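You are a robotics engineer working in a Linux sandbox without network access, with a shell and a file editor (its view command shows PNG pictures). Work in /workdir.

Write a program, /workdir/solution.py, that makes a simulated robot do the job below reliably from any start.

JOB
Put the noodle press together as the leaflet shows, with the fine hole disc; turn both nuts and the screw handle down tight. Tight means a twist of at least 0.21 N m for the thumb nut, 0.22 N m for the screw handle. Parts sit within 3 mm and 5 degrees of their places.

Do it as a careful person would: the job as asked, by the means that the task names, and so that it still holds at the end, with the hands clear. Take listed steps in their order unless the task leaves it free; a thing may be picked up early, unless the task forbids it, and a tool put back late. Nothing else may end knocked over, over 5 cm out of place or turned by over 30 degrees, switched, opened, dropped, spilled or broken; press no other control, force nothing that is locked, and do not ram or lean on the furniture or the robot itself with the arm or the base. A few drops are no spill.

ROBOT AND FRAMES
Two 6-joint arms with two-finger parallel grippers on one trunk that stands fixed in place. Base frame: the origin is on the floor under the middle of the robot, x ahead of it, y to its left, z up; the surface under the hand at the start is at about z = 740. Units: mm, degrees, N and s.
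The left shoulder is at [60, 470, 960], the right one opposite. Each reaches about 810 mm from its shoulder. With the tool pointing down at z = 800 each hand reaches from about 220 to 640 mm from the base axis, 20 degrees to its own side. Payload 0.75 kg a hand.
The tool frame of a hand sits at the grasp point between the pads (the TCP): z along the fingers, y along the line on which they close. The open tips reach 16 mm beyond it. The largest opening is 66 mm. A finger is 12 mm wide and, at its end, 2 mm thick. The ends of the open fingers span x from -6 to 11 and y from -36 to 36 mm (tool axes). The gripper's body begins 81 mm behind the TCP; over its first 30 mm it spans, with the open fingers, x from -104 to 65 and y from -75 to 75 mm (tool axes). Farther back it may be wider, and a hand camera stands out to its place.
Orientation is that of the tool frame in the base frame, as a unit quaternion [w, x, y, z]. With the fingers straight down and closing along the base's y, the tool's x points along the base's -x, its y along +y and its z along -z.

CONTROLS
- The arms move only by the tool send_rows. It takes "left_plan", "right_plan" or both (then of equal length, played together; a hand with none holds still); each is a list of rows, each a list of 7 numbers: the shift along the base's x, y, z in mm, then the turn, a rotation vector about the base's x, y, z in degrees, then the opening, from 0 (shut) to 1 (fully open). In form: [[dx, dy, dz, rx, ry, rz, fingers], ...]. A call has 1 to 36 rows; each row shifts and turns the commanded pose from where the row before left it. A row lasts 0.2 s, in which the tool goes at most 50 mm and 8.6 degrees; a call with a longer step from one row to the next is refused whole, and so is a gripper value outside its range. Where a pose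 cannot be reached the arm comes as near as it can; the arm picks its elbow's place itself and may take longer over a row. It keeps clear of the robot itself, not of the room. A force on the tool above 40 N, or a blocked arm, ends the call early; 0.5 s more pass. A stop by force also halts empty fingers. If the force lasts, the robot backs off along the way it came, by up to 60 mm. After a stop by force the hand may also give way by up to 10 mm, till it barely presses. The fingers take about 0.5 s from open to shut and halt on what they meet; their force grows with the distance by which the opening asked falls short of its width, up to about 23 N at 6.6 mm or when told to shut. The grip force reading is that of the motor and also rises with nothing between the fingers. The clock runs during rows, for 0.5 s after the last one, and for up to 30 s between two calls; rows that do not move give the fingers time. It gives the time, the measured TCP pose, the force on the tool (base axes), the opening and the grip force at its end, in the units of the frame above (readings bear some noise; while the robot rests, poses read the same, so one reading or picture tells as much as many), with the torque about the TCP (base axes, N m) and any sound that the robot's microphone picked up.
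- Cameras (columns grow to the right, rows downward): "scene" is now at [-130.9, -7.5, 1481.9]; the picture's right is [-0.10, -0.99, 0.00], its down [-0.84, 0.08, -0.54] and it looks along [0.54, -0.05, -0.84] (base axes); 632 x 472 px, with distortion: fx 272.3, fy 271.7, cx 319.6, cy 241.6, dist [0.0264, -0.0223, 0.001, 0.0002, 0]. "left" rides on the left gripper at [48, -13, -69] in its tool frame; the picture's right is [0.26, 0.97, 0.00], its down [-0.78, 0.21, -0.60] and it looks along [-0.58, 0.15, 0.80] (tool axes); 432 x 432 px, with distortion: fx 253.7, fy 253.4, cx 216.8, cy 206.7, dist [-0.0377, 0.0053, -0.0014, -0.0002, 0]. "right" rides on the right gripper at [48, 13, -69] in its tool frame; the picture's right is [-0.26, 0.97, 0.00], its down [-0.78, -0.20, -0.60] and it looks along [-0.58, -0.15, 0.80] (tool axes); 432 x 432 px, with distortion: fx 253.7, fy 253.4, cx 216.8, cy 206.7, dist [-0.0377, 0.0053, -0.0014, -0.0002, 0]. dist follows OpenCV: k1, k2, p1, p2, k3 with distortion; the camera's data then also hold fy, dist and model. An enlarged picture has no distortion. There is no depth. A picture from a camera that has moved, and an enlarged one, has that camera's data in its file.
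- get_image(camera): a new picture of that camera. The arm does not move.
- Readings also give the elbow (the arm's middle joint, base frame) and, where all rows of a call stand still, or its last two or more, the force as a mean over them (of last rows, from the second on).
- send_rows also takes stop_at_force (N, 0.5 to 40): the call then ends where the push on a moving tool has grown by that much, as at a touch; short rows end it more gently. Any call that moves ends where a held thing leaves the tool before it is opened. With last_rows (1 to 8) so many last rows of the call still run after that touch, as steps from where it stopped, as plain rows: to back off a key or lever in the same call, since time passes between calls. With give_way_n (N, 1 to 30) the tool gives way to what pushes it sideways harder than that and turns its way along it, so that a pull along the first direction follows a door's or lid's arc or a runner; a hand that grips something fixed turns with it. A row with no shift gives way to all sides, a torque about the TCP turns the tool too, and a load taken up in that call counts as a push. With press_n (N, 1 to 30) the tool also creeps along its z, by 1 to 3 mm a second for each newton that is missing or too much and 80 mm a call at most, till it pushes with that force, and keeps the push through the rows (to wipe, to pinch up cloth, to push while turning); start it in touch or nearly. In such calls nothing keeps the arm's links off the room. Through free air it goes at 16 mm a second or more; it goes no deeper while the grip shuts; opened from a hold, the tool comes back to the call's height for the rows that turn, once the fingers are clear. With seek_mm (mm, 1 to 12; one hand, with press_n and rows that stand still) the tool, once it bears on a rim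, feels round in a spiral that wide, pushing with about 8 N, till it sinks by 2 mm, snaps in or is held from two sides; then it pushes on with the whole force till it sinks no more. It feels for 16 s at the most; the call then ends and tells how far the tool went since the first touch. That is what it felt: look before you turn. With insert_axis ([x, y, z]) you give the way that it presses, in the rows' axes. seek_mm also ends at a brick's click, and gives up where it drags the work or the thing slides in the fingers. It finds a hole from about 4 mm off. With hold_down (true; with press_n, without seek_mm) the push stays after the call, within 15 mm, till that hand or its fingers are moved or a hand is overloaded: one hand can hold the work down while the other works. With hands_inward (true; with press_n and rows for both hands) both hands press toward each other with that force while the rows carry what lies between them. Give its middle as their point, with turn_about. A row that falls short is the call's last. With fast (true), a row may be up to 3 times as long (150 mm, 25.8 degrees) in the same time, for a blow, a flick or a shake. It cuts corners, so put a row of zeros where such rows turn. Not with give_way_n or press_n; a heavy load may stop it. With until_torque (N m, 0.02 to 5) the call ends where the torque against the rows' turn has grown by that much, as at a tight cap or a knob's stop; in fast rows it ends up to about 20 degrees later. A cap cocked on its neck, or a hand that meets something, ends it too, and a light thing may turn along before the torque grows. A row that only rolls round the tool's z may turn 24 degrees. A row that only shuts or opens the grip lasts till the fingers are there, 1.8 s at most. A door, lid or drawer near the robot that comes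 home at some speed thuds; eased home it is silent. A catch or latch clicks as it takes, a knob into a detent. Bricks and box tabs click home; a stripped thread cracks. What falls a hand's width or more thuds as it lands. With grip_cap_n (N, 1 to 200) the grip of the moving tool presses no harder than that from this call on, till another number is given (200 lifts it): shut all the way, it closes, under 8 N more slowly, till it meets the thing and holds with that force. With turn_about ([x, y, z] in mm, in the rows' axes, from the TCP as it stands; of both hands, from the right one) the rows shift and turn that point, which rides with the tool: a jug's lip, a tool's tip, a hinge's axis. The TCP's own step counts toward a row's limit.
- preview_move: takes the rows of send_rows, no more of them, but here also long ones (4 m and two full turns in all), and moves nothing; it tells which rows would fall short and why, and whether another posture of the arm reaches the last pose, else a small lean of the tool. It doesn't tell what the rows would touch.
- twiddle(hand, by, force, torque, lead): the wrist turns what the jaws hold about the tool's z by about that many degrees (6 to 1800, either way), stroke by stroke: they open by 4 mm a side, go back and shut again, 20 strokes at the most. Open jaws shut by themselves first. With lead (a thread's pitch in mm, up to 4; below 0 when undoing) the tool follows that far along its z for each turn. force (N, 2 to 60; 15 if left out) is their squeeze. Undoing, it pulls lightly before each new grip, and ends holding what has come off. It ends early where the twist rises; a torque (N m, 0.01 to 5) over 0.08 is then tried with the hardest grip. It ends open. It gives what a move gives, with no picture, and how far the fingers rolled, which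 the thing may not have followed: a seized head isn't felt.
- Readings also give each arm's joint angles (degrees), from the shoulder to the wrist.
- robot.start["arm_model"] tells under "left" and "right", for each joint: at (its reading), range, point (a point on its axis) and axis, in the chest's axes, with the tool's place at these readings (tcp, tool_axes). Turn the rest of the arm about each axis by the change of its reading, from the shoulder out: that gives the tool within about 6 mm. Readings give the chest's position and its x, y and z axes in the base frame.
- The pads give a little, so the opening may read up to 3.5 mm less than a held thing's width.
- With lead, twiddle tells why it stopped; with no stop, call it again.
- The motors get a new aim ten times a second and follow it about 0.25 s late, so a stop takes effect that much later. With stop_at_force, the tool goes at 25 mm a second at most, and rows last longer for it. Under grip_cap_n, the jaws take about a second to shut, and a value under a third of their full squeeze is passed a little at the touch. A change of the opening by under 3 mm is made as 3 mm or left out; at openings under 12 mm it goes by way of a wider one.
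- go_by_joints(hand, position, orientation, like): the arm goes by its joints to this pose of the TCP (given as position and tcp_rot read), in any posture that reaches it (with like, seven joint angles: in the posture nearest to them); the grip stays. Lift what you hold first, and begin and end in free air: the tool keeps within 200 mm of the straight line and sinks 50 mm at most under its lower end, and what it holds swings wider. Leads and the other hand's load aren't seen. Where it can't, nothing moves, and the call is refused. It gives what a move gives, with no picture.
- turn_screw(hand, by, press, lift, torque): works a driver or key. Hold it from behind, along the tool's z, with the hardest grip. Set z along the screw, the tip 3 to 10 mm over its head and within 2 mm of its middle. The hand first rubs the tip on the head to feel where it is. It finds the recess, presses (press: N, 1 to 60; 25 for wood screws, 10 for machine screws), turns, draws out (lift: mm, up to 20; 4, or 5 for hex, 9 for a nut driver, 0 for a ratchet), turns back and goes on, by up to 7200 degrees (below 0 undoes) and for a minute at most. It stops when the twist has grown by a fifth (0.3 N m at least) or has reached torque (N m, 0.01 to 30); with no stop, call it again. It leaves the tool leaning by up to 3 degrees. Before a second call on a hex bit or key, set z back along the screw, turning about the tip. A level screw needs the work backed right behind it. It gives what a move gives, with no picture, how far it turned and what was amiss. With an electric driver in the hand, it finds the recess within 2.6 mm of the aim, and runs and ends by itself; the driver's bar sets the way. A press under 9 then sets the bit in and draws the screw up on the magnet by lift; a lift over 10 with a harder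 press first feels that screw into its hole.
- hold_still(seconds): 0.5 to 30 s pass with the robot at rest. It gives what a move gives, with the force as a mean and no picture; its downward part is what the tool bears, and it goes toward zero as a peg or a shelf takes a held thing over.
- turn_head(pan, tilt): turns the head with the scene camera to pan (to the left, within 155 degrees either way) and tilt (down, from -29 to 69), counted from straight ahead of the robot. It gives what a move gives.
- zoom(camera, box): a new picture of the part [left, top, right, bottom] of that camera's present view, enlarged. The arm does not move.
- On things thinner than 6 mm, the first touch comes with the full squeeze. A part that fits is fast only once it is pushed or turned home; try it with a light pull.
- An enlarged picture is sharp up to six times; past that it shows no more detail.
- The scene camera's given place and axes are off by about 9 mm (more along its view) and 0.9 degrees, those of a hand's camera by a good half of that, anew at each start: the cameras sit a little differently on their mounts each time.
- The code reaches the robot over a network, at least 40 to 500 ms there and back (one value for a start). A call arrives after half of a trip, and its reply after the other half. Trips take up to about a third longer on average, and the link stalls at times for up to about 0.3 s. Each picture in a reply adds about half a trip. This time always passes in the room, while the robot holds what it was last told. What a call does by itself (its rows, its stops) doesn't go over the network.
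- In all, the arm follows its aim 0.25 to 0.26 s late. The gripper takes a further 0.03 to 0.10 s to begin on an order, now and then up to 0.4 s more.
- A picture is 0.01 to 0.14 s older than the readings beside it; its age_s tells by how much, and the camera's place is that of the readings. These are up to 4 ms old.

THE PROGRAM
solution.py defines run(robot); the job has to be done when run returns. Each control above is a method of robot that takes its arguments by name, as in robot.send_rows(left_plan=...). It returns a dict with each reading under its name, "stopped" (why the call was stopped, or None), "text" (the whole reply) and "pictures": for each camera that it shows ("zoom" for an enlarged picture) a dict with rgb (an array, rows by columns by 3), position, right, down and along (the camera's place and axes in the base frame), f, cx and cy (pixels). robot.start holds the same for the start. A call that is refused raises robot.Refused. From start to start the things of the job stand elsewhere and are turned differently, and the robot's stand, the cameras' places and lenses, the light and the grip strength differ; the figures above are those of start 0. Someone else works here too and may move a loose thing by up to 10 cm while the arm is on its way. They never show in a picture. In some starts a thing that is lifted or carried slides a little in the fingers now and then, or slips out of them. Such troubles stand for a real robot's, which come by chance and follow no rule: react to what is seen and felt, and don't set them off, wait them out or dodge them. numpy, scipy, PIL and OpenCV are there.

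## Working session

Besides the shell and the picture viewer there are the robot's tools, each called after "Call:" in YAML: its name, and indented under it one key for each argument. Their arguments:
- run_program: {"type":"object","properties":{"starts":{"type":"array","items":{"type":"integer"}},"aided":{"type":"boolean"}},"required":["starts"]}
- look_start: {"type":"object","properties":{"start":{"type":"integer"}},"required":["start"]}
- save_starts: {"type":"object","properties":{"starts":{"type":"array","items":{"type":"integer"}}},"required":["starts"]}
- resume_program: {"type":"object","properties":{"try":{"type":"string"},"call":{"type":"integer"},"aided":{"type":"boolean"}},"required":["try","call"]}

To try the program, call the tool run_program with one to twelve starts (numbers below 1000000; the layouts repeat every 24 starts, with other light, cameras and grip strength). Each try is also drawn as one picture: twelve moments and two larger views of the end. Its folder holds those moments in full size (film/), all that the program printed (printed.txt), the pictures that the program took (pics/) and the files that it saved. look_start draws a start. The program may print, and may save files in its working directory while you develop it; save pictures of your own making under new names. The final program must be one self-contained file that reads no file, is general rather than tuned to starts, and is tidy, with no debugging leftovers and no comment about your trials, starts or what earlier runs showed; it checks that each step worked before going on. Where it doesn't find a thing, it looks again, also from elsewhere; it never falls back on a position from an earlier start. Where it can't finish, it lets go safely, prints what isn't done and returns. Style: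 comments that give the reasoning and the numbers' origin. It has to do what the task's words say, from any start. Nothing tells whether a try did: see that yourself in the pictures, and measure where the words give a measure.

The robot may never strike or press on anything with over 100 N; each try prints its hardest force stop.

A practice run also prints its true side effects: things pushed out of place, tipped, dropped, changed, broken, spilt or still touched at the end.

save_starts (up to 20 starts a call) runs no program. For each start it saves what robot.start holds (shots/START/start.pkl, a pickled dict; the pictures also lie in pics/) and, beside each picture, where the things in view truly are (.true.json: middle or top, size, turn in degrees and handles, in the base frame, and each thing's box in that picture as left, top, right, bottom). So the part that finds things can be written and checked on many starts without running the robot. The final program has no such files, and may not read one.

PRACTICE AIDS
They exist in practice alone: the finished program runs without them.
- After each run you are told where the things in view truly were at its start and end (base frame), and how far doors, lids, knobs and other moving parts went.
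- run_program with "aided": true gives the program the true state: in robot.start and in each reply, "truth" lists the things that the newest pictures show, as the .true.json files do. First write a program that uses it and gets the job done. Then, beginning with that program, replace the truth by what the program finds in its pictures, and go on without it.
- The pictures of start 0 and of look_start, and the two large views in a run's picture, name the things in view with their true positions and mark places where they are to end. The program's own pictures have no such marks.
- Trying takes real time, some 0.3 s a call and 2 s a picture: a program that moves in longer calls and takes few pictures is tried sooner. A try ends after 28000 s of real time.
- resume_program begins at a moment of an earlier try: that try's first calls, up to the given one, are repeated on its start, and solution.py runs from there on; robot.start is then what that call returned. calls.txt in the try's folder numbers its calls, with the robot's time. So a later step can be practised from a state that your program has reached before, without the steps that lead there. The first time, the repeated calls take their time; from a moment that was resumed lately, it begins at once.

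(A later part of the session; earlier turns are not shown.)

```bash
cd /workdir; cat src/90_job*
```

```text
# ---------------------------------------------------------------- the job

class Job:
    def __init__(self, robot):
        self.rig = Rig(robot)
        new = functools.partial(Thing, self.rig.belief)
        self.leaflet, self.frame, self.block = new(LEAFLET), new(FRAME), new(BLOCK)
        self.dish, self.barrel, self.piston, self.bar, self.screw = map(new, (DISH, BARREL, PISTON, BAR, SCREW))
        self.discs = [new(DISC, raised=STAND_TOP), new(DISC, raised=STAND_TOP)]
        self.nuts = [new(NUT, "first nut"), new(NUT, "second nut")]
        # Large things are searched for first: a small one may fit a part of a large one.
        self.loose = [self.frame, self.bar, self.dish, self.screw, self.barrel, self.block, self.piston,
                      *self.discs, *self.nuts]
        self.done = []

    def pending(self):
        """The parts still to go on, in the leaflet's order, each with its seat and how closely it is lined up
        (a third of its play)."""
        frame = self.frame
        steps = [(self.dish, Seat(frame, pose((0, 0, BASE_TOP)), lift=50, drop=0.5, sideways=92), 0.8),
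                 # The fingers do not fit into the ring beside the disc, so it is let go where it was lined up.
                 (self.discs[0], Seat(frame, pose((0, 0, LEDGE)), 15, 60, drop=15 + HOVER), 0.7),
                 (self.barrel, Seat(frame, pose((0, 0, LEDGE + 3)), 12, 50), 1.0),
                 (self.piston, Seat(self.barrel, pose(), 60, 25), 0.6),
                 (self.bar, Seat(frame, pose((0, 0, BAR_SEAT)), 30, 20), 0.7),
                 # The nuts and the screw slide on freely; only their last 7 and 10 mm are turned.
                 (self.nuts[0], Seat(frame, pose((-STUD, 0, NUT_SEAT)), 16, 12, drop=7, plumb=True), 0.6),
                 (self.nuts[1], Seat(frame, pose((STUD, 0, NUT_SEAT)), 16, 12, drop=7, plumb=True), 0.6),
                 (self.screw, Seat(frame, pose((0, 0, BOSS_TOP - 57)), 57, 10, drop=10, plumb=True), 0.8)]
        return [step for step in steps if step[0] not in self.done]

    # ---- looking

    def overview(self):
        return self.rig.head.panorama(np.r_[grid(*ZONE.T, (TABLE, TABLE + 100)), [[850, 0, TABLE + 290]]])

    def wake(self):
        """Finds the things, and how the arms and cameras truly stand to them."""
        rig = self.rig
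        for arm in rig.arms:
            arm.follow(arm.eased([arm.goal, PARK]))
        view = self.overview()
        rig.discover(view, [self.leaflet], np.array([[560, -350], [900, 350]]))
        rig.discover(view, self.loose)
        rig.near = near_edge(view)
        self.discs.sort(key=lambda disc: -hole_count(view, disc) if disc in rig.things else -FEW_HOLES)
        for arm in rig.arms:
            with contextlib.suppress(Trouble):  # every later picture adds to the calibration, too
                self.calibrate(arm)
        for disc in [disc for disc in self.discs if disc in rig.things]:
            stand = Thing(rig.belief, STAND)
            stand.put(None, STAND.lying(*disc.place[:2, 3]), flat(2))
            rig.things.append(stand)

    def calibrate(self, arm):
        """Ties the hand's camera to its fingers, and both to the table, by pictures from several poses."""
        rig = self.rig
        rig.park(rig.other(arm))
        rig.travel(arm, np.array([-35 * np.sign(arm.link.shoulder[1]), -10, 100, 0, 90, 0]))
        for opening in (10, 33, WIDEST):
            arm.grip(opening)
            rig.observe(View(arm.camera.enlarge((40, 90), (382, 432)), arm.camera), arm)
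        for rolls in ((-30, 0, 30), (-120, -90, 90, 120)) if self.frame in rig.things else ():
            q = rig.vantage(arm, apply(self.frame.place, [(0, 0, 80)]), 330, rolls, but=self.frame)
            if q is not None:
                rig.travel(arm, q)
                view = arm.camera.shoot()
                for thing in sorted(rig.things, key=lambda thing: thing is not self.frame):
                    if arm.camera.sees(thing.outline)[1].mean() > 0.7:
                        rig.observe(view, thing)

    def survey(self):
        """Checks where everything stands, since someone may have moved it, and searches for what is missing."""
        def in_doubt(thing):
            if thing not in rig.things:
                return True
            thing.loosen(flat(0.7, 0.5))
            whole = len(Trace(view, thing.shape, thing.place, whole=True))
            return not rig.observe(view, thing) and rig.shown(view, thing) > 0.6 * whole

        rig = self.rig
        for arm in rig.arms:
            rig.park(arm)
        view = self.overview()
        # The frame is never hidden, and where it is missed, nothing else can be judged.
        if in_doubt(self.frame):
            rig.forget(self.frame)
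            self.frame.refuted = []
            rig.discover(view, [self.frame])
        if self.frame not in rig.things:
            self.sweep(self.frame, 420)
        rig.discover(view, [thing for thing in self.loose[1:] if thing.parent is None and in_doubt(thing)])
        rig.ghosts = []

    def look_from_afar(self, points, distance):
        """A picture of these points from the nearer free hand that gets a sight of them; None if neither does."""
        rig = self.rig
        for arm in sorted(rig.arms, key=lambda arm: norm(points[0] - arm.link.shoulder)):
            q = None if arm.load else rig.vantage(arm, points, distance)
            if q is not None:
                rig.park(rig.other(arm))
                rig.travel(arm, q)
                arm.grip(WIDEST)
                return arm.camera.shoot()
        return None

    def sweep(self, thing, distance=300):
        """Searches the table with the hands' cameras, beginning where the thing was last."""
        rig = self.rig
        spots = [thing.middle * (1, 1, 0) + TABLE * UP, *grid((330, 480, 630), range(-450, 451, 180), [TABLE])]
        for spot in sorted(spots, key=lambda spot: norm(spot - thing.middle)):
            view = self.look_from_afar(spot + ring_of(40, 15), distance)
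            if view:
                rig.discover(view, [thing])
            if thing in rig.things:
                # A print on the leaflet or an edge of something else may fit by chance, but not from two places.
                view = self.look_from_afar(thing.outline, 0.8 * distance)
                if view is None or rig.observe(view, thing):
                    return
                rig.forget(thing)
        raise Trouble(f"the {thing.name} is not to be found")

    def seek(self, thing, seat):
        """Finds a part that the scene camera does not show on the table: it may have dropped into its seat."""
        rig, last = self.rig, thing.place
        place = shifted(seat.turned(thing.kind, yaw_of(last) - yaw_of(seat.place)).place, seat.drop * seat.plumb * UP)
        view = self.look_from_afar(apply(place, thing.kind.balls[:, :3]), 230)
        if view and rig.observe(view, self.frame):
            thing.put(seat.parent, place, [3, 3, 4, 4, 4, 10])
            # The empty ring has edges much like those of a disc, but not its colour.
            empty = thing.kind is DISC and colour_share(view, colours(view), DISC, thing.place)[0] < 0.3
            if not empty and rig.observe(view, thing, least=0.55):
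                rig.things.append(thing)
                return
            thing.put(None, last, np.zeros(6))
        self.sweep(thing)

    # ---- building

    def at_hand(self, thing):
        """Whether a part lies on the table, ready to be taken."""
        return thing in self.rig.things and thing.parent is None and not thing.upside_down

    def movable(self, but=None):
        return [thing for thing, _, _ in self.pending() if self.at_hand(thing) and thing.kind is not DISC and thing is not but]

    def shift(self, move):
        pick(self.rig, move.arm, move.thing, move.grip)
        lay_down(self.rig, move.arm, move.seat)

    def able(self):
        return [arm for arm in self.rig.arms if workable(arm, self.frame.place)]

    def nearest(self):
        return min(self.able() or self.rig.arms, key=lambda arm: norm(self.frame.middle - arm.link.shoulder))

    def next_move(self, thing, seat):
        """The move that brings the thing to its seat or nearer to that; None if there is none."""
        arms = self.able() if seat.plumb else self.rig.arms
        return Planner(self.rig, thing).route(seat, arms) or make_room(self.rig, thing, seat, arms, self.movable(but=thing))

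    def rehearse(self, haul=None):
        """Plans the rest of the job, after a haul if one is given, without moving. Gives the number of parts that
        would be left over and the cost of the moves up to there."""
        def suppose(move):
            move.thing.parent, move.thing.local = move.seat.parent, move.seat.local
            # Each time that a part is laid down is a risk, most of all for the thin disc.
            costs.append(move.cost + (0 if move.seat.parent else 8 if move.thing.kind is DISC else 2))

        rig, steps, costs = self.rig, self.pending(), [haul.cost if haul else 0]
        saved = [(thing, thing.parent, thing.local) for thing in rig.things]
        try:
            for thing in haul.in_way if haul else ():
                move = out_of_way(rig, self.frame, haul, thing)
                if not move:
                    return len(steps), np.inf
                suppose(move)
            self.frame.local = haul.path[-1] if haul else self.frame.local
            for k, (thing, seat, _) in enumerate(steps):
                for _ in range(4):
                    move = self.at_hand(thing) and self.next_move(thing, seat)
                    if not move:
                        break
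                    suppose(move)
                if self.at_hand(thing) or seat.plumb and not self.able():
                    return len(steps) - k, sum(costs)
            return 0, sum(costs)
        finally:
            for thing, parent, local in saved:
                thing.parent, thing.local = parent, local

    def haul(self):
        """Pulls the frame elsewhere, after clearing its way, if the job cannot be finished where it stands and gets
        farther there. Tells whether it did."""
        rig, best = self.rig, ((self.rehearse()[0], -np.inf), None)
        for arm in rig.arms if best[0][0] else ():
            whole = 0
            for haul in itertools.islice(choice_of_hauls(rig, arm, self.frame, self.movable()), 12):
                outcome = self.rehearse(haul)
                best, whole = min(best, (outcome, haul), key=rating), whole + (outcome[0] == 0)
                if whole == 2:
                    break
        haul = best[1]
        if haul:
            for thing in haul.in_way:
                move = out_of_way(rig, self.frame, haul, thing)
                if not move:
                    raise Trouble(f"the {thing.name} is in the frame's way")
                self.shift(move)
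            self.doubt_dish()
            drag(rig, self.frame, haul)
        return bool(haul)

    def doubt_dish(self):
        """The dish stands loose on the base, so it is measured again whenever that may have shaken it."""
        self.done = [thing for thing in self.done if thing is not self.dish]

    def carry(self, move, within):
        """Takes a part to its seat."""
        rig, thing, arm = self.rig, move.thing, move.arm
        pick(rig, arm, thing, move.grip)
        if thing is self.screw:
            fold(rig, arm, self.frame)
        if not as_planned(arm, move.grip.hold):
            move = Planner(rig, thing).direct(move.seat, [arm])
        if not move:
            raise Trouble(f"the {thing.name} does not get to its place as it lies in the fingers")
        bring(rig, arm, move.seat)
        insert(rig, arm, move.seat, within)

    def fetch(self, thing, seat, within):
        """Makes one move toward getting the thing into its seat; gives the arm that has put it there, if one has."""
        held = thing.parent in self.rig.arms
        if thing.kind in FROM_BELOW and thing.upside_down:
            turn_over(self.rig, thing)
            return None
        # The frame is best pulled near while it is bare.
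        if not held and not (self.done and self.able()) and self.haul():
            return None
        move = self.next_move(thing, seat)
        if move and move.seat.parent:
            self.carry(move, within)
            return move.arm
        if held and not (move and move.thing is thing):
            self.put_aside(thing.parent)
        elif move:
            self.shift(move)
        elif not self.haul():
            if thing.parent is None:  # it may not lie as it seemed to from afar
                self.rig.forget(thing)
                self.sweep(thing)
            raise Trouble(f"neither hand gets the {thing.name} to its place")
        return None

    def advance(self, thing, seat, within):
        """Gets on with one step; tells whether the thing is now in its seat, and tight if it screws."""
        def entered():
            """Whether the thing is in its seat, or lacks only being turned down or centred."""
            aside, _, tilt = misfit(thing, seat)
            nearly = seat.plumb and aside < 4 or seat.sideways and aside < 20 and tilt < 4
            return seated(thing, seat) or thing.parent is seat.parent and nearly

        rig = self.rig
        for arm in rig.arms:
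            if arm.load not in (None, thing):
                self.put_aside(arm)
        if thing not in rig.things:
            self.seek(thing, seat)
        if thing.parent is seat.parent and not (seat.plumb or seat.sideways):
            inspect(rig, self.nearest(), thing, [1, 1, 2, 2, 2, 1])  # it got there by way of a mishap
        if thing.parent is seat.parent and not entered():
            see_to(rig, self.nearest(), thing, seat, views=2)
        if not entered():
            arm = self.fetch(thing, seat, within)
            if arm is None:
                return False
            if not entered():
                raise Trouble(f"the {thing.name} does not sit right")
        elif seat.plumb and not self.able():
            if not self.haul():
                raise Trouble("the frame cannot be brought within reach")
            return False
        else:
            arm = self.nearest()
        if seat.plumb:
            screw_home(rig, arm, thing, seat)
        elif seat.sideways:
            # Half of the 3 mm allowed, or two thirds once other parts are in the way of the hand.
            centre(rig, arm, thing, seat, within, 2.0 if self.done else 1.5)
        if not seated(thing, seat):
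            raise Trouble(f"the {thing.name} is off its place")
        if thing is self.bar:  # it lies level on the posts, with 0.75 mm of play round the studs
            thing.put(seat.parent, seat.place, flat(0.4, 0.3))
        return True

    def build(self):
        """Works on the first step that is not done, till all are or one has gone wrong a dozen times."""
        mishaps = collections.Counter()
        for _ in range(70):
            if not self.pending():
                return
            thing, seat, within = self.pending()[0]
            try:
                self.recover(afresh=mishaps[thing] % 3 == 2)
                self.survey()
                if self.advance(thing, seat, within):
                    self.done.append(thing)
                    if thing is self.screw:
                        self.doubt_dish()
            except (Trouble, np.linalg.LinAlgError) as trouble:
                mishaps[thing] += 1
                if mishaps[thing] == 12:
                    raise Trouble(trouble) from trouble
                print(f"Trying again, as {trouble}.")
                for arm in self.rig.arms:
                    arm.shunned = np.r_[arm.shunned, [arm.q]]
                if isinstance(trouble, WrongDisc):
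                    self.discs.reverse()

    # ---- when something goes wrong

    def put_aside(self, arm):
        """Lays what a hand holds on a free spot, so that it can be taken afresh."""
        move = Planner(self.rig, arm.load).aside([arm], lambda place: 0)
        if move:
            with contextlib.suppress(Trouble):
                lay_down(self.rig, arm, move.seat)
        if arm.load:
            set_down(self.rig, arm)

    def recover(self, afresh):
        """After a mishap: opens the hands that hold nothing, and if asked, puts down what the others hold."""
        for arm in self.rig.arms:
            if arm.load and not holds(arm, arm.held.width):
                self.rig.forget(arm.load)
            if arm.load and afresh:
                self.put_aside(arm)
            elif not arm.load and arm.order == 0:
                arm.grip(min(arm.opening + 12, WIDEST))

    def leave(self):
        """Leaves the hands empty and clear."""
        for act in (lambda: self.recover(afresh=True), *(functools.partial(self.rig.park, arm) for arm in self.rig.arms)):
            try:
                act()
            except Trouble as trouble:
                print(f"While clearing the hands: {trouble}.")


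def run(robot):
    job = Job(robot)
    try:
        job.wake()
        job.build()
    except Trouble as trouble:
        print(f"Giving up, as {trouble}.")
    job.leave()
    undone = [thing.name for thing, _, _ in job.pending()]
    print("Not done: " + ", ".join(undone) if undone else "The press is put together, and the nuts and the screw are tight.")
```

```bash
cd /workdir; cat src/85_plan*
```

```text
# ---------------------------------------------------------------- where to take a thing, and how to get it to its place

# hold is the tool's pose in the thing's frame. A plumb grip is one by which the wrist can screw the thing home;
# a backward one is left along the fingers, as there is no room above it.
Grip = collections.namedtuple("Grip", "hold width opening cost plumb backward", defaults=[False])
Move = collections.namedtuple("Move", "cost thing arm grip seat")
HOVER = 6.0  # the height over a rim from which a thing is lowered


def aimed(point, depth, tilt=0.0, lean=0.0, x=2.0):
    """The tool pose that has a point so deep between the fingers, tilted about the line on which they close
    and leaning across it. The pads' middle is 2 mm to the tool's +x."""
    turn = rot((lean, 0, 0)) @ rot((0, 180 - tilt, 0))
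    return pose(point - turn @ (x, 0, TIP - depth), turn)


def grips(point, depth, width, opening, most, lean=0.0, base=pose(), cost=0.0, plumb=False, least=0):
    """Grips at every tilt from least to most. Tilting keeps the pads flat on upright walls, and adds to the reach."""
    return [Grip(base @ aimed(point, depth, tilt, lean), width, opening, cost + (tilt / 30) ** 2, plumb)
            for tilt in (*range(-60, 81, 10), 45, 55) if least <= abs(tilt) <= most]


def on_screw(x, z, yaw):
    """Frames at a point of the lying screw, in which a grip comes down on either flat side of the handle."""
    return [pose((x, 0, z), (side, 0, 0)) @ spun(yaw + turn) for side in (90, -90) for turn in (0, 180)]


def on_boss(yaw, tilt):
    """A grip on the bar's boss, which is only 8 mm high: the tips' lowest corner is at its foot."""
    hold = spun(yaw) @ aimed((0, 0, 0), 2, tilt, x=3.2 + np.clip(tilt / 6, -3.3, 3.3))
    return Grip(shifted(hold, (14.7 - lowest_tip(hold, 28)) * UP), 28, 42, 6 + (tilt / 30) ** 2, False)


GRIPS = {
    # The dish is too wide, so it is pinched by its wall. It hangs level when the fingers lean out with the
    # wall's inner side, by 21 degrees.
    DISH: grips((0, 46.5, 11.5), 6.5, 3.5, 12, 50, -21) + grips((0, -46.5, 11.5), 6.5, 3.5, 12, 50, 21),
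    DISC: grips((0, 0, 2), 4, 51, WIDEST, 50),
    BARREL: grips((0, 0, 44), 9, 50, WIDEST, 55),
    PISTON: grips((0, 0, 65), 9, 17.8, 40, 55),
    # The bar's weight swings it between the pads unless it is held near its middle. Far away, it can only be had
    # by its round boss, with the fingers pointing outward.
    BAR: [grip for x in (0, -10, 10, -20, 20) for grip in grips((x, 0, 8.5), 4.5, 30, 44, 50, cost=(x / 10) ** 2)]
         + [on_boss(yaw, tilt) for yaw in range(30, 151, 20) for tilt in range(-50, 51, 10)],
    NUT: [Grip(aimed((0, 0, 10), 4.5, x=0), 29.7, 46, 0, True), *grips((0, 0, 10), 4.5, 29.7, 46, 55)],
    # The screw can swing between fingers that hold its handle by the ends. By its shank, or by one half of
    # the handle, it is only carried.
    SCREW: [grip for base in on_screw(0, 90, 90) for grip in grips((0, 0, 0), 6.5, 62, WIDEST, 30, base=base, plumb=True)]
           + [grip for base in on_screw(0, 44, 90) for grip in grips((0, 0, 0), 7, 12, 30, 55, base=base)]
           + [grip for base in on_screw(-21, 90, 0) + on_screw(21, 90, 0)
              for grip in grips((0, 0, 0), 5.5, 18, 34, 55, base=base, cost=3)],
}
# What has toppled is stood up by a grip that is nearly level once it stands. A shallow one will do where it lies
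# on something. Where there is no room for these, it is first moved as it lies, by a grip from its side.
RIGHTING = {BARREL: grips((0, 0, 44), 9, 50, WIDEST, 70, least=60),
            PISTON: [grip for z, depth, cost in ((50, 9, 0), (65, 9, 1), (50, 4.5, 3), (65, 4.5, 4))
                     for grip in grips((0, 0, z), depth, 17.8, 36, 80, cost=cost, least=50)]}
FROM_SIDE = {kind: [grip for z, width in spots for turn in (0, 180)
                    for grip in grips((0, 0, 0), 6, width, width + 16, 40, base=pose((0, 0, z), (0, 90, 0)) @ spun(turn))]
             for kind, spots in ((BARREL, [(30, 50)]), (PISTON, [(10, 41.8), (40, 17.8)]), (NUT, [(10, 29.7)]))}
# A nut or the bar may land upside down. One hand then takes it from below and passes it to the other.
# On the bar, the two pairs of fingers need 2 cm between them.
FROM_BELOW = {NUT: grips((0, 0, -10), 4.5, 29.7, 46, 55, base=pose(turn=(180, 0, 0))),
              BAR: [grip for x in (0, -11, 11, -21, 21)
                    for grip in grips((x, 0, -5.5), 4.5, 30, 44, 50, base=pose(turn=(180, 0, 0)), cost=abs(abs(x) - 11) / 3)]}
FROM_ABOVE = {NUT: [GRIPS[NUT][0]._replace(hold=spun(spin) @ GRIPS[NUT][0].hold) for spin in range(0, 360, 30)],
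              BAR: [grip for spin in (0, 180) for x in (0, -11, 11, -21, 21)
                    for grip in grips((x, 0, 8.5), 4.5, 30, 44, 0, base=spun(spin), cost=(x / 10) ** 2)]}


def spins(kind):
    """The turns about its own axis that leave a thing looking the same."""
    return range(0, 360, kind.period or 10)


def way_out(tool, backward=False):
    """The steepest direction in which the fingers leave a thing without brushing it, or else straight back."""
    return -tool[:3, 2] if backward else unit(UP - tool[:3, 1] * tool[2, 1])


def released(grip):
    """The opening that lets go."""
    return min(grip.width + 12, grip.opening)


class Seat(collections.namedtuple("Seat", "parent local gate lift drop sideways plumb", defaults=(0, 35, 0, 0, False))):
    """Where a thing is to go: a pose on a parent (None for the table). Over that, in mm: gate is the rim that
    it has to pass, lift the height over the rim from which the hand first looks, and drop where it is let go.
    sideways is how far it has to come in from the side."""

    @property
    def place(self):
        return self.local if self.parent is None else self.parent.place @ self.local

    def turned(self, kind, angle):
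        middle = apply(self.local, (0, 0, kind.shape.middle[2]))
        return self._replace(local=turned_about(self.local, middle, angle * UP))

    def way(self, hold):
        """The tool's poses on the way in; the last but one hovers over the rim."""
        place = self.place
        tool = place @ hold
        way = [shifted(tool, (self.gate + HOVER) * UP), shifted(tool, self.drop * UP)]
        if self.sideways:
            side = self.parent.place[:3, 1]
            side = self.sideways * side * np.sign(side @ (tool - place)[:3, 3]) + 6 * UP
            way = [shifted(way[0], side), shifted(way[0], side / 3)] + way
        return [shifted(way[0], self.lift * UP)] + way


def in_line(held):
    """Whether a screw with this pose in the tool's frame points along the fingers."""
    return norm(swing(-held[:3, 2], UP)) < 8


def folding(arm, frame, held, obstacles):
    """The strain and the tool's poses of swinging the screw upright between the fingers, which hold it by the ends
    of its handle. Its shank goes under the cross bar's edge, and the hand rises round that edge."""
    def at(angle, clear=0.0, back=0.0):
        along = rot(angle * np.cross(UP, out)) @ UP
        across = np.cross(np.cross(UP, out), along)
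        # The shank, of radius 6, bears on the edge 18 mm from its tip.
        return pose(edge + (72 + back) * along + (6 + clear) * across - turn @ apply(held, HANDLE), turn)

    shank, options = -held[:3, 2], []
    start = np.degrees(np.arctan2(abs(shank[0]), shank[2]))
    for side in (1, -1):
        out, edge = side * frame.place[:3, 1], apply(frame.place, (0, side * 15, BAR_SEAT))
        turn = rot((0, 0, bearing(out * np.sign(shank[0])))) @ rot((0, 180, 0))
        # The soft arm gives way to the pads' friction by some 4 mm, so it aims that much beyond.
        arc = [at(angle) for angle in np.linspace(start, 0, int(start / 6) + 2)] + [at(0, -4)]
        way = [at(start, 10, 40), at(start, 10), *arc, at(0, 10), at(0, 10, 60)]
        options.append((arm.strain([way[0], *way[1::3]], obstacles), way))
    return min(options, key=rating)


class Planner:
    """Chooses hand, grip and turn for taking one thing somewhere. others are the kinds and poses of the rest."""

    def __init__(self, rig, thing, others=None, choice=None):
        self.rig, self.thing, self.kind = rig, thing, thing.kind
        self.others = rig.layout(but=[thing]) if others is None else others
        self.obstacles = Obstacles(self.others)
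        choice = choice or GRIPS[self.kind] + (RIGHTING.get(self.kind, []) if thing.toppled else [])
        self.grips = sorted(choice, key=lambda grip: grip.cost)
        self._takes = {}

    def take(self, arm, grip, place):
        """The least strain with which this grip takes the thing from a place, and the grip so turned."""
        key = arm, id(grip), place.tobytes()
        if key not in self._takes:
            base = self.rig.ground(apply(place, [self.kind.shape.middle]))[0]
            # The tips stay off the ground, at the cost of a shallower grip. Only for a disc they go right down.
            floor, shallow = (TABLE + base, 8) if self.kind is DISC else (TABLE + base + 1.5, 3)
            options = [(np.inf, None)]
            for backward in (False, True):
                for spin in spins(self.kind):
                    tool = place @ spun(spin) @ grip.hold
                    sunk = max(0, floor - lowest_tip(tool, grip.opening))
                    if tool[2, 2] < -0.45 and sunk < shallow:
                        tool = shifted(tool, sunk * UP)
                        way = [shifted(tool, by * way_out(tool, backward)) for by in (60, 25, 4 if base else 0)]
                        cost = arm.strain(way, self.obstacles, grip.opening, 1 if base else 3)
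                        if self.kind in CARRY and np.isfinite(cost):
                            cost += self.heave(arm, grip, tool, place)
                        # Fingers that close on a slope roll a lying thing away.
                        options.append((cost + sunk / 2 + 5 * abs(tool[2, 1]),
                                        grip._replace(hold=inv(place) @ tool, backward=backward)))
                self._takes[key] = min(options, key=rating)
                if self._takes[key][1]:
                    break
        return self._takes[key]

    def heave(self, arm, grip, tool, place):
        """The strain of lifting a heavy thing. One that lies too far out is first slid nearer along the table."""
        slide = arm.overreach(tool, self.kind)
        lane = [moved_balls(shifted(place, share * slide), self.kind.balls) for share in np.linspace(0.2, 1, 5)]
        if norm(slide) and self.obstacles.room(np.vstack(lane), table=False) < min(norm(slide) / 3, 12):
            return np.inf
        way = [shifted(tool, slide + by * UP) for by in (25, 4)]
        return arm.strain(way, self.obstacles, grip.width, 1, self.kind) / 2 + norm(slide) / 20

    def options(self, arms, place=None):
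        """Cost, hand and grip for each way to take the thing: from a place, or as it is now."""
        holder = self.thing.parent
        if place is None and holder in self.rig.arms:
            return [(0.0, holder, holder.hold)] * (holder in arms)
        place = self.thing.place if place is None else place
        takes = ((arm, *self.take(arm, grip, place)) for grip in self.grips for arm in arms)
        return ((cost + grip.cost, arm, grip) for arm, cost, grip in takes if grip)

    def takers(self):
        return [arm for arm in self.rig.arms if any(self.options([arm]))]

    def strain(self, arm, grip, seat):
        """The strain of taking the thing, so held, down to the seat just as that is turned."""
        way = seat.way(grip.hold)
        way[-1] = shifted(way[-1], (3 if seat.parent else 7) * UP)  # at the very end the fingers may touch
        back = [shifted(way[-1], by * way_out(way[-1], True)) for by in (20, 45) if seat.sideways]
        # Beside the ring there is just room for the shut fingers; as they open, one may brush it.
        cost = arm.strain(way + back, self.obstacles, grip.width if seat.sideways else released(grip), 1, self.kind)
        if np.isfinite(cost):
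            # Up to the seat itself, the thing needs room of its own.
            load = [moved_balls(tool @ inv(grip.hold), self.kind.balls) for tool in way[:-2 if seat.parent else None]]
            if self.obstacles.room(np.vstack(load), table=False) > (4 if seat.parent else 18):
                # With the camera beyond the bar's end, the bar does not hide the post that a nut is to go on.
                return cost + bool(seat.parent) * max(0, -(seat.local @ grip.hold)[:2, 0] @ seat.local[:2, 3] / STUD)
        return np.inf

    def put(self, arm, grip, seat):
        """The least strain with which the thing, so held, goes to the seat, and the seat so turned."""
        if seat.plumb and not grip.plumb:
            return np.inf, None
        if seat.plumb and self.kind is SCREW and not in_line(inv(grip.hold)):
            cost = folding(arm, seat.parent, inv(grip.hold), self.obstacles)[0]
            return cost, seat if np.isfinite(cost) else None
        if seat.parent and self.kind in RIGHTING and tilt_of(grip.hold) < 122:
            return np.inf, None  # from a nearly level hand, the camera does not see into the seat
        angles = spins(self.kind) if seat.parent and self.kind is not SCREW else range(0, 360, 20)
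        seats = [seat.turned(self.kind, angle) for angle in angles]
        return min([(np.inf, None), *((self.strain(arm, grip, seat), seat) for seat in seats)], key=rating)

    def putters(self, seat, arms):
        return [arm for arm in arms if any(self.put(arm, grip, seat)[1] for grip in self.grips)]

    def direct(self, seat, arms, place=None):
        """The best move straight to the seat; None if there is none."""
        best = None
        for cost, arm, grip in self.options(arms, place):
            if best and grip.cost > best.cost:
                break
            if not best or cost < best.cost:
                more, turned = self.put(arm, grip, seat)
                if turned and (not best or cost + more < best.cost):
                    best = Move(cost + more, self.thing, arm, grip, turned)
        return best

    def aside(self, toward, onward, lying=None):
        """The best move to a free spot on the table, near one of these arms. onward tells what it would cost
        to go on from a pose there, or None if that pose will not do. Unless told how it is to lie, the thing is
        put the right way up."""
        def beyond(point, arms):
            return min(max(norm((point - arm.link.shoulder)[:2]) - 470, 0) for arm in arms)

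        def promise(spot):
            room = self.obstacles.room(np.array([[*spot, radius]]), table=False, enough=60)
            return np.inf if room < 15 else (1.5 * beyond(spot, toward) + beyond(spot, takers) - 2 * room
                                             + 0.1 * norm(spot - self.thing.middle))

        takers = self.takers()
        if not takers:
            return None
        period, lying = (self.kind.period, self.kind.lying(0, 0)) if lying is None else (360, lying)
        lying = shifted(lying, -apply(lying, self.kind.shape.middle) * (1, 1, 0))
        radius = np.ptp(apply(lying, self.kind.balls[:, :3])[:, :2], axis=0).min() / 2
        spots = grid(np.arange(self.rig.near + 30 + radius, 600, 35), np.arange(-560, 561, 35), [TABLE + 10])
        moves = []
        for spot in sorted(spots, key=promise)[:90]:
            seat = Seat(None, shifted(lying, spot * (1, 1, 0)))
            # A first guess at the turn spares most of the search for a move.
            move = any(onward(seat.turned(self.kind, angle).place) is not None
                       for angle in range(0, max(period, 1), 60)) and self.direct(seat, takers)
            if move and apply(move.seat.place, self.kind.balls[:, :3])[:, 0].min() > self.rig.near + 20:
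                more = onward(move.seat.place)
                moves += [] if more is None else [move._replace(cost=move.cost + more)]
            if len(moves) == 3:
                break
        return min(moves, key=lambda move: move.cost, default=None)

    def route(self, seat, arms):
        """The move to the seat; or else one to a spot from which another hand or grip gets the thing there;
        or else one that at least brings it within reach of that other hand, if need be as it lies."""
        def onward(place):
            move = self.direct(seat, putters, place)
            return move and move.cost

        def taken(place):
            return min(map(rating, self.options(putters, place)), default=None)

        thing, move = self.thing, self.direct(seat, arms)
        putters = [] if move else self.putters(seat, arms)
        if putters:
            move = self.aside(putters, onward)
            if not move and (thing.toppled or not any(self.options(putters))):
                move = self.aside(putters, taken)
            if not move and thing.toppled:
                lying = shifted(thing.place, (TABLE - thing.outline[:, 2].min()) * UP)
                move = Planner(self.rig, thing, self.others, FROM_SIDE[self.kind]).aside(putters, taken, lying)
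        return move


def make_room(rig, thing, seat, arms, movable):
    """A move that takes away one of the movable parts, if that part keeps the thing from its seat."""
    def distance(other):
        return min(norm((other.middle - point)[:2]) for point in (thing.middle, seat.place[:3, 3]))

    for other in sorted((other for other in movable if distance(other) < 220), key=distance):
        rest = rig.layout(but=[thing, other])
        if Planner(rig, thing, rest).route(seat, arms):
            def onward(place):
                middle = apply(place, other.shape.middle)
                return 0 if min(norm((middle - point)[:2]) for point in (thing.middle, seat.place[:3, 3])) > 220 else None

            move = Planner(rig, other).aside(rig.arms, onward)
            if move:
                return move
    return None


def meeting(rig, thing, arm, hold):
    """The strain, this arm's pose and the other's grip for passing on a thing that it holds from below."""
    other, best = rig.other(arm), (np.inf, None, None)
    room, side = Obstacles(rig.layout(but=[thing])), np.sign(arm.link.shoulder[1])
    for z, yaw, pitch, roll in itertools.product((900, 1000, 1100), (50, 70, 90), (0, 20, 40), range(0, 360, 30)):
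        there = pose((400, 0, z), rot((0, 0, side * yaw)) @ rot((0, 90 + pitch, 0)) @ rot((0, 0, roll)))
        way = [shifted(there, -by * there[:3, 2]) for by in (60, 25, 0)]
        cost = z / 200 + other.strain(way, room, least=25, load=thing.kind)  # the lower, the shorter a fall
        for grip in FROM_ABOVE[thing.kind] if cost < best[0] else ():
            place = there @ inv(grip.hold)
            tool = place @ hold
            total = cost + grip.cost + arm.strain([tool, shifted(tool, -50 * tool[:3, 2])], room, least=25, load=thing.kind)
            if total < best[0] and room.room(moved_balls(place, thing.kind.balls)) > 25:
                giver = Obstacles([], np.vstack(arm.balls(arm.solve(tool), grip.width)))
                total += max(other.strain(way, giver, opening, 2) for opening in (grip.opening, grip.width))
                best = min(best, (total, tool, grip._replace(backward=True)), key=rating)
    return best


# ---------------------------------------------------------------- bringing the frame within reach

# path holds the frame's poses; in_way the loose parts that lie on it.
Haul = collections.namedtuple("Haul", "cost arm post path in_way")
PINCH, BITE = 100.0, 17.0  # a post is pinched just over the bridge, lest the frame tip, and deep between the fingers


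def workable(arm, frame, margin=0.0):
    """Whether this arm's wrist gets upright over both studs and over the screw, even margin mm farther out."""
    for point in ((0, 0, BOSS_TOP + 115), (-STUD, 0, STUD_TOP + 42), (STUD, 0, STUD_TOP + 42)):
        point = apply(frame, point)
        out = unit((point - arm.link.shoulder) * (1, 1, 0))
        q = arm.solve(pose(point + margin * out, rot((0, 0, bearing(out))) @ rot((0, 180, 0))))
        if q is None or spare(q) < 3:
            return False
    return True


def towed(frame, post, step):
    """The frame's pose after one post is pulled by a small step. It trails like a cart, held back by the friction
    under its base, which on average acts 62 mm from the middle."""
    across = np.cross(UP, frame[:3, 0]) * post
    turn = np.degrees(across @ step / (62 ** 2 + post ** 2))
    return shifted(turned_about(frame, apply(frame, (post, 0, 0)), turn * UP), step)


def hauls(rig, arm, frame, movable):
    """All pulls on a post, straight or curved, that make the frame workable for this arm and keep it off what
    must stay; each as short as can be, and also drawn out by 4, 8 and 12 cm."""
    base = np.c_[grid(np.linspace(-85, 85, 9), np.linspace(-55, 55, 6), [8]), np.full(54, 10)]
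    fixed = Obstacles(rig.layout(but=[thing for thing in rig.things if thing.root is frame or thing in movable]))
    loose = {thing: Obstacles([(thing.kind, thing.place)]) for thing in movable}
    at_start = fixed.room(moved_balls(frame.place, base), table=False)
    for post, aside, bend in itertools.product((-STUD, STUD), range(-80, 81, 10), (0, -2, 2, -4, 4)):
        way = bearing(arm.link.shoulder - apply(frame.place, (post, 0, 0))) + aside
        # A frame that is pushed by its rear post would jack-knife.
        pushed = max(0, 0.3 - np.sign(post) * np.cos(np.radians(way - yaw_of(frame.place))))
        path, overhang, beyond = [frame.place], 0, 0
        while len(path) < 42 and beyond <= 12:
            path = path + [towed(path[-1], post, 10 * rot((0, 0, way + bend * len(path)))[:, 0])]
            balls = moved_balls(path[-1], base)
            # A corner may stand out over the table's edge; with its middle near that, the frame would tip.
            overhang = max(overhang, rig.near - balls[:, 0].min())
            if fixed.room(balls, table=False) < min(at_start - 1 + len(path), 14) or path[-1][0, 3] < rig.near + 40:
                break
            if workable(arm, path[-1], 12):
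                if beyond % 4 == 0:
                    lane = np.vstack([moved_balls(place, base) for place in path[::-3]])
                    in_way = [thing for thing in movable if loose[thing].room(lane, table=False) < 15]
                    cost = len(path) / 8 + len(in_way) + 4 * pushed + overhang / 15 + abs(bend) / 6
                    yield Haul(cost, arm, post, path, in_way)
                beyond += 1


def layout_after(rig, frame, place, but=()):
    """The kinds and poses of the things, with the frame and what it bears moved to a place."""
    move = place @ inv(frame.place)
    return [(thing.kind, move @ thing.place if thing.root is frame else thing.place)
            for thing in rig.things if thing not in but]


def stretches(path):
    """A haul's path in even parts of up to 11 cm. In a longer one the pull turns too far from the hold."""
    marks = np.linspace(0, len(path) - 1, (len(path) - 2) // 11 + 2).round().astype(int)
    return [path[first:last + 1] for first, last in zip(marks, marks[1:])]


def pinch(rig, haul, frame, stretch):
    """The strain and the tool's first pose for the best hold on the post over a stretch of the haul."""
    best, poses = (np.inf, None), [stretch[k] for k in (0, len(stretch) // 2, -1)]
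    posts = [apply(place, (haul.post, 0, PINCH)) for place in poses]
    pull = unit(posts[-1] - posts[0])
    scenes = [Obstacles(layout_after(rig, frame, place, haul.in_way)) for place in poses]
    for yaw, tilt in itertools.product(range(0, 360, 15), (-55, -45, 35, 45, 55)):
        tool = upright(*posts[0], yaw) @ aimed((0, 0, 0), BITE, tilt)
        # The post creeps between the pads unless it is pulled along the line on which they close. The worst is a
        # pull that draws it toward their tips.
        cost = 3 * (1 - (tool[:3, 1] @ pull) ** 2) + 6 * max(0, -tool[:3, 2] @ pull)
        for post, scene in zip(posts, scenes):
            if cost < best[0]:
                there = shifted(tool, post - posts[0])
                cost += haul.arm.strain([shifted(there, by * way_off(tool)) for by in (45, 22, 0)], scene, 36) / 3
        best = min(best, (cost, tool), key=rating)
    return best


def way_off(tool):
    """The direction in which tilted fingers leave an upright post."""
    return unit(unit(-tool[:3, 2] * (1, 1, 0)) + 0.4 * UP)


def choice_of_hauls(rig, arm, frame, movable):
    """The hauls that this arm can pinch, the easiest first, and of those that end alike only one."""
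    ends = []
    for haul in sorted(hauls(rig, arm, frame, movable), key=rating)[:250]:
        if all(norm(gap(haul.path[-1], end) * (1, 1, 0, 0, 0, 2.5)) > 35 for end in ends):
            haul = haul._replace(cost=haul.cost + sum(pinch(rig, haul, frame, part)[0] for part in stretches(haul.path)))
            if np.isfinite(haul.cost):
                ends.append(haul.path[-1])
                # What the frame would shut in has to go first as well.
                shut_in = [thing for thing in movable if thing not in haul.in_way and not Planner(
                    rig, thing, layout_after(rig, frame, haul.path[-1], [thing, *haul.in_way])).takers()]
                yield haul._replace(in_way=haul.in_way + shut_in)


def out_of_way(rig, frame, haul, thing):
    """A move that takes a part off the frame's path, to where the hauling arm gets at it afterwards."""
    def onward(place):
        if lane.room(moved_balls(place, thing.kind.balls), table=False) > 25:
            for grip in later.grips:
                cost = later.take(haul.arm, grip, place)[0] + grip.cost
                if np.isfinite(cost):
                    return cost
        return None

    lane = Obstacles([(FRAME, place) for place in haul.path[::-2]])
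    later = Planner(rig, thing, layout_after(rig, frame, haul.path[-1], [thing]))
    return Planner(rig, thing).aside([haul.arm], onward)
```

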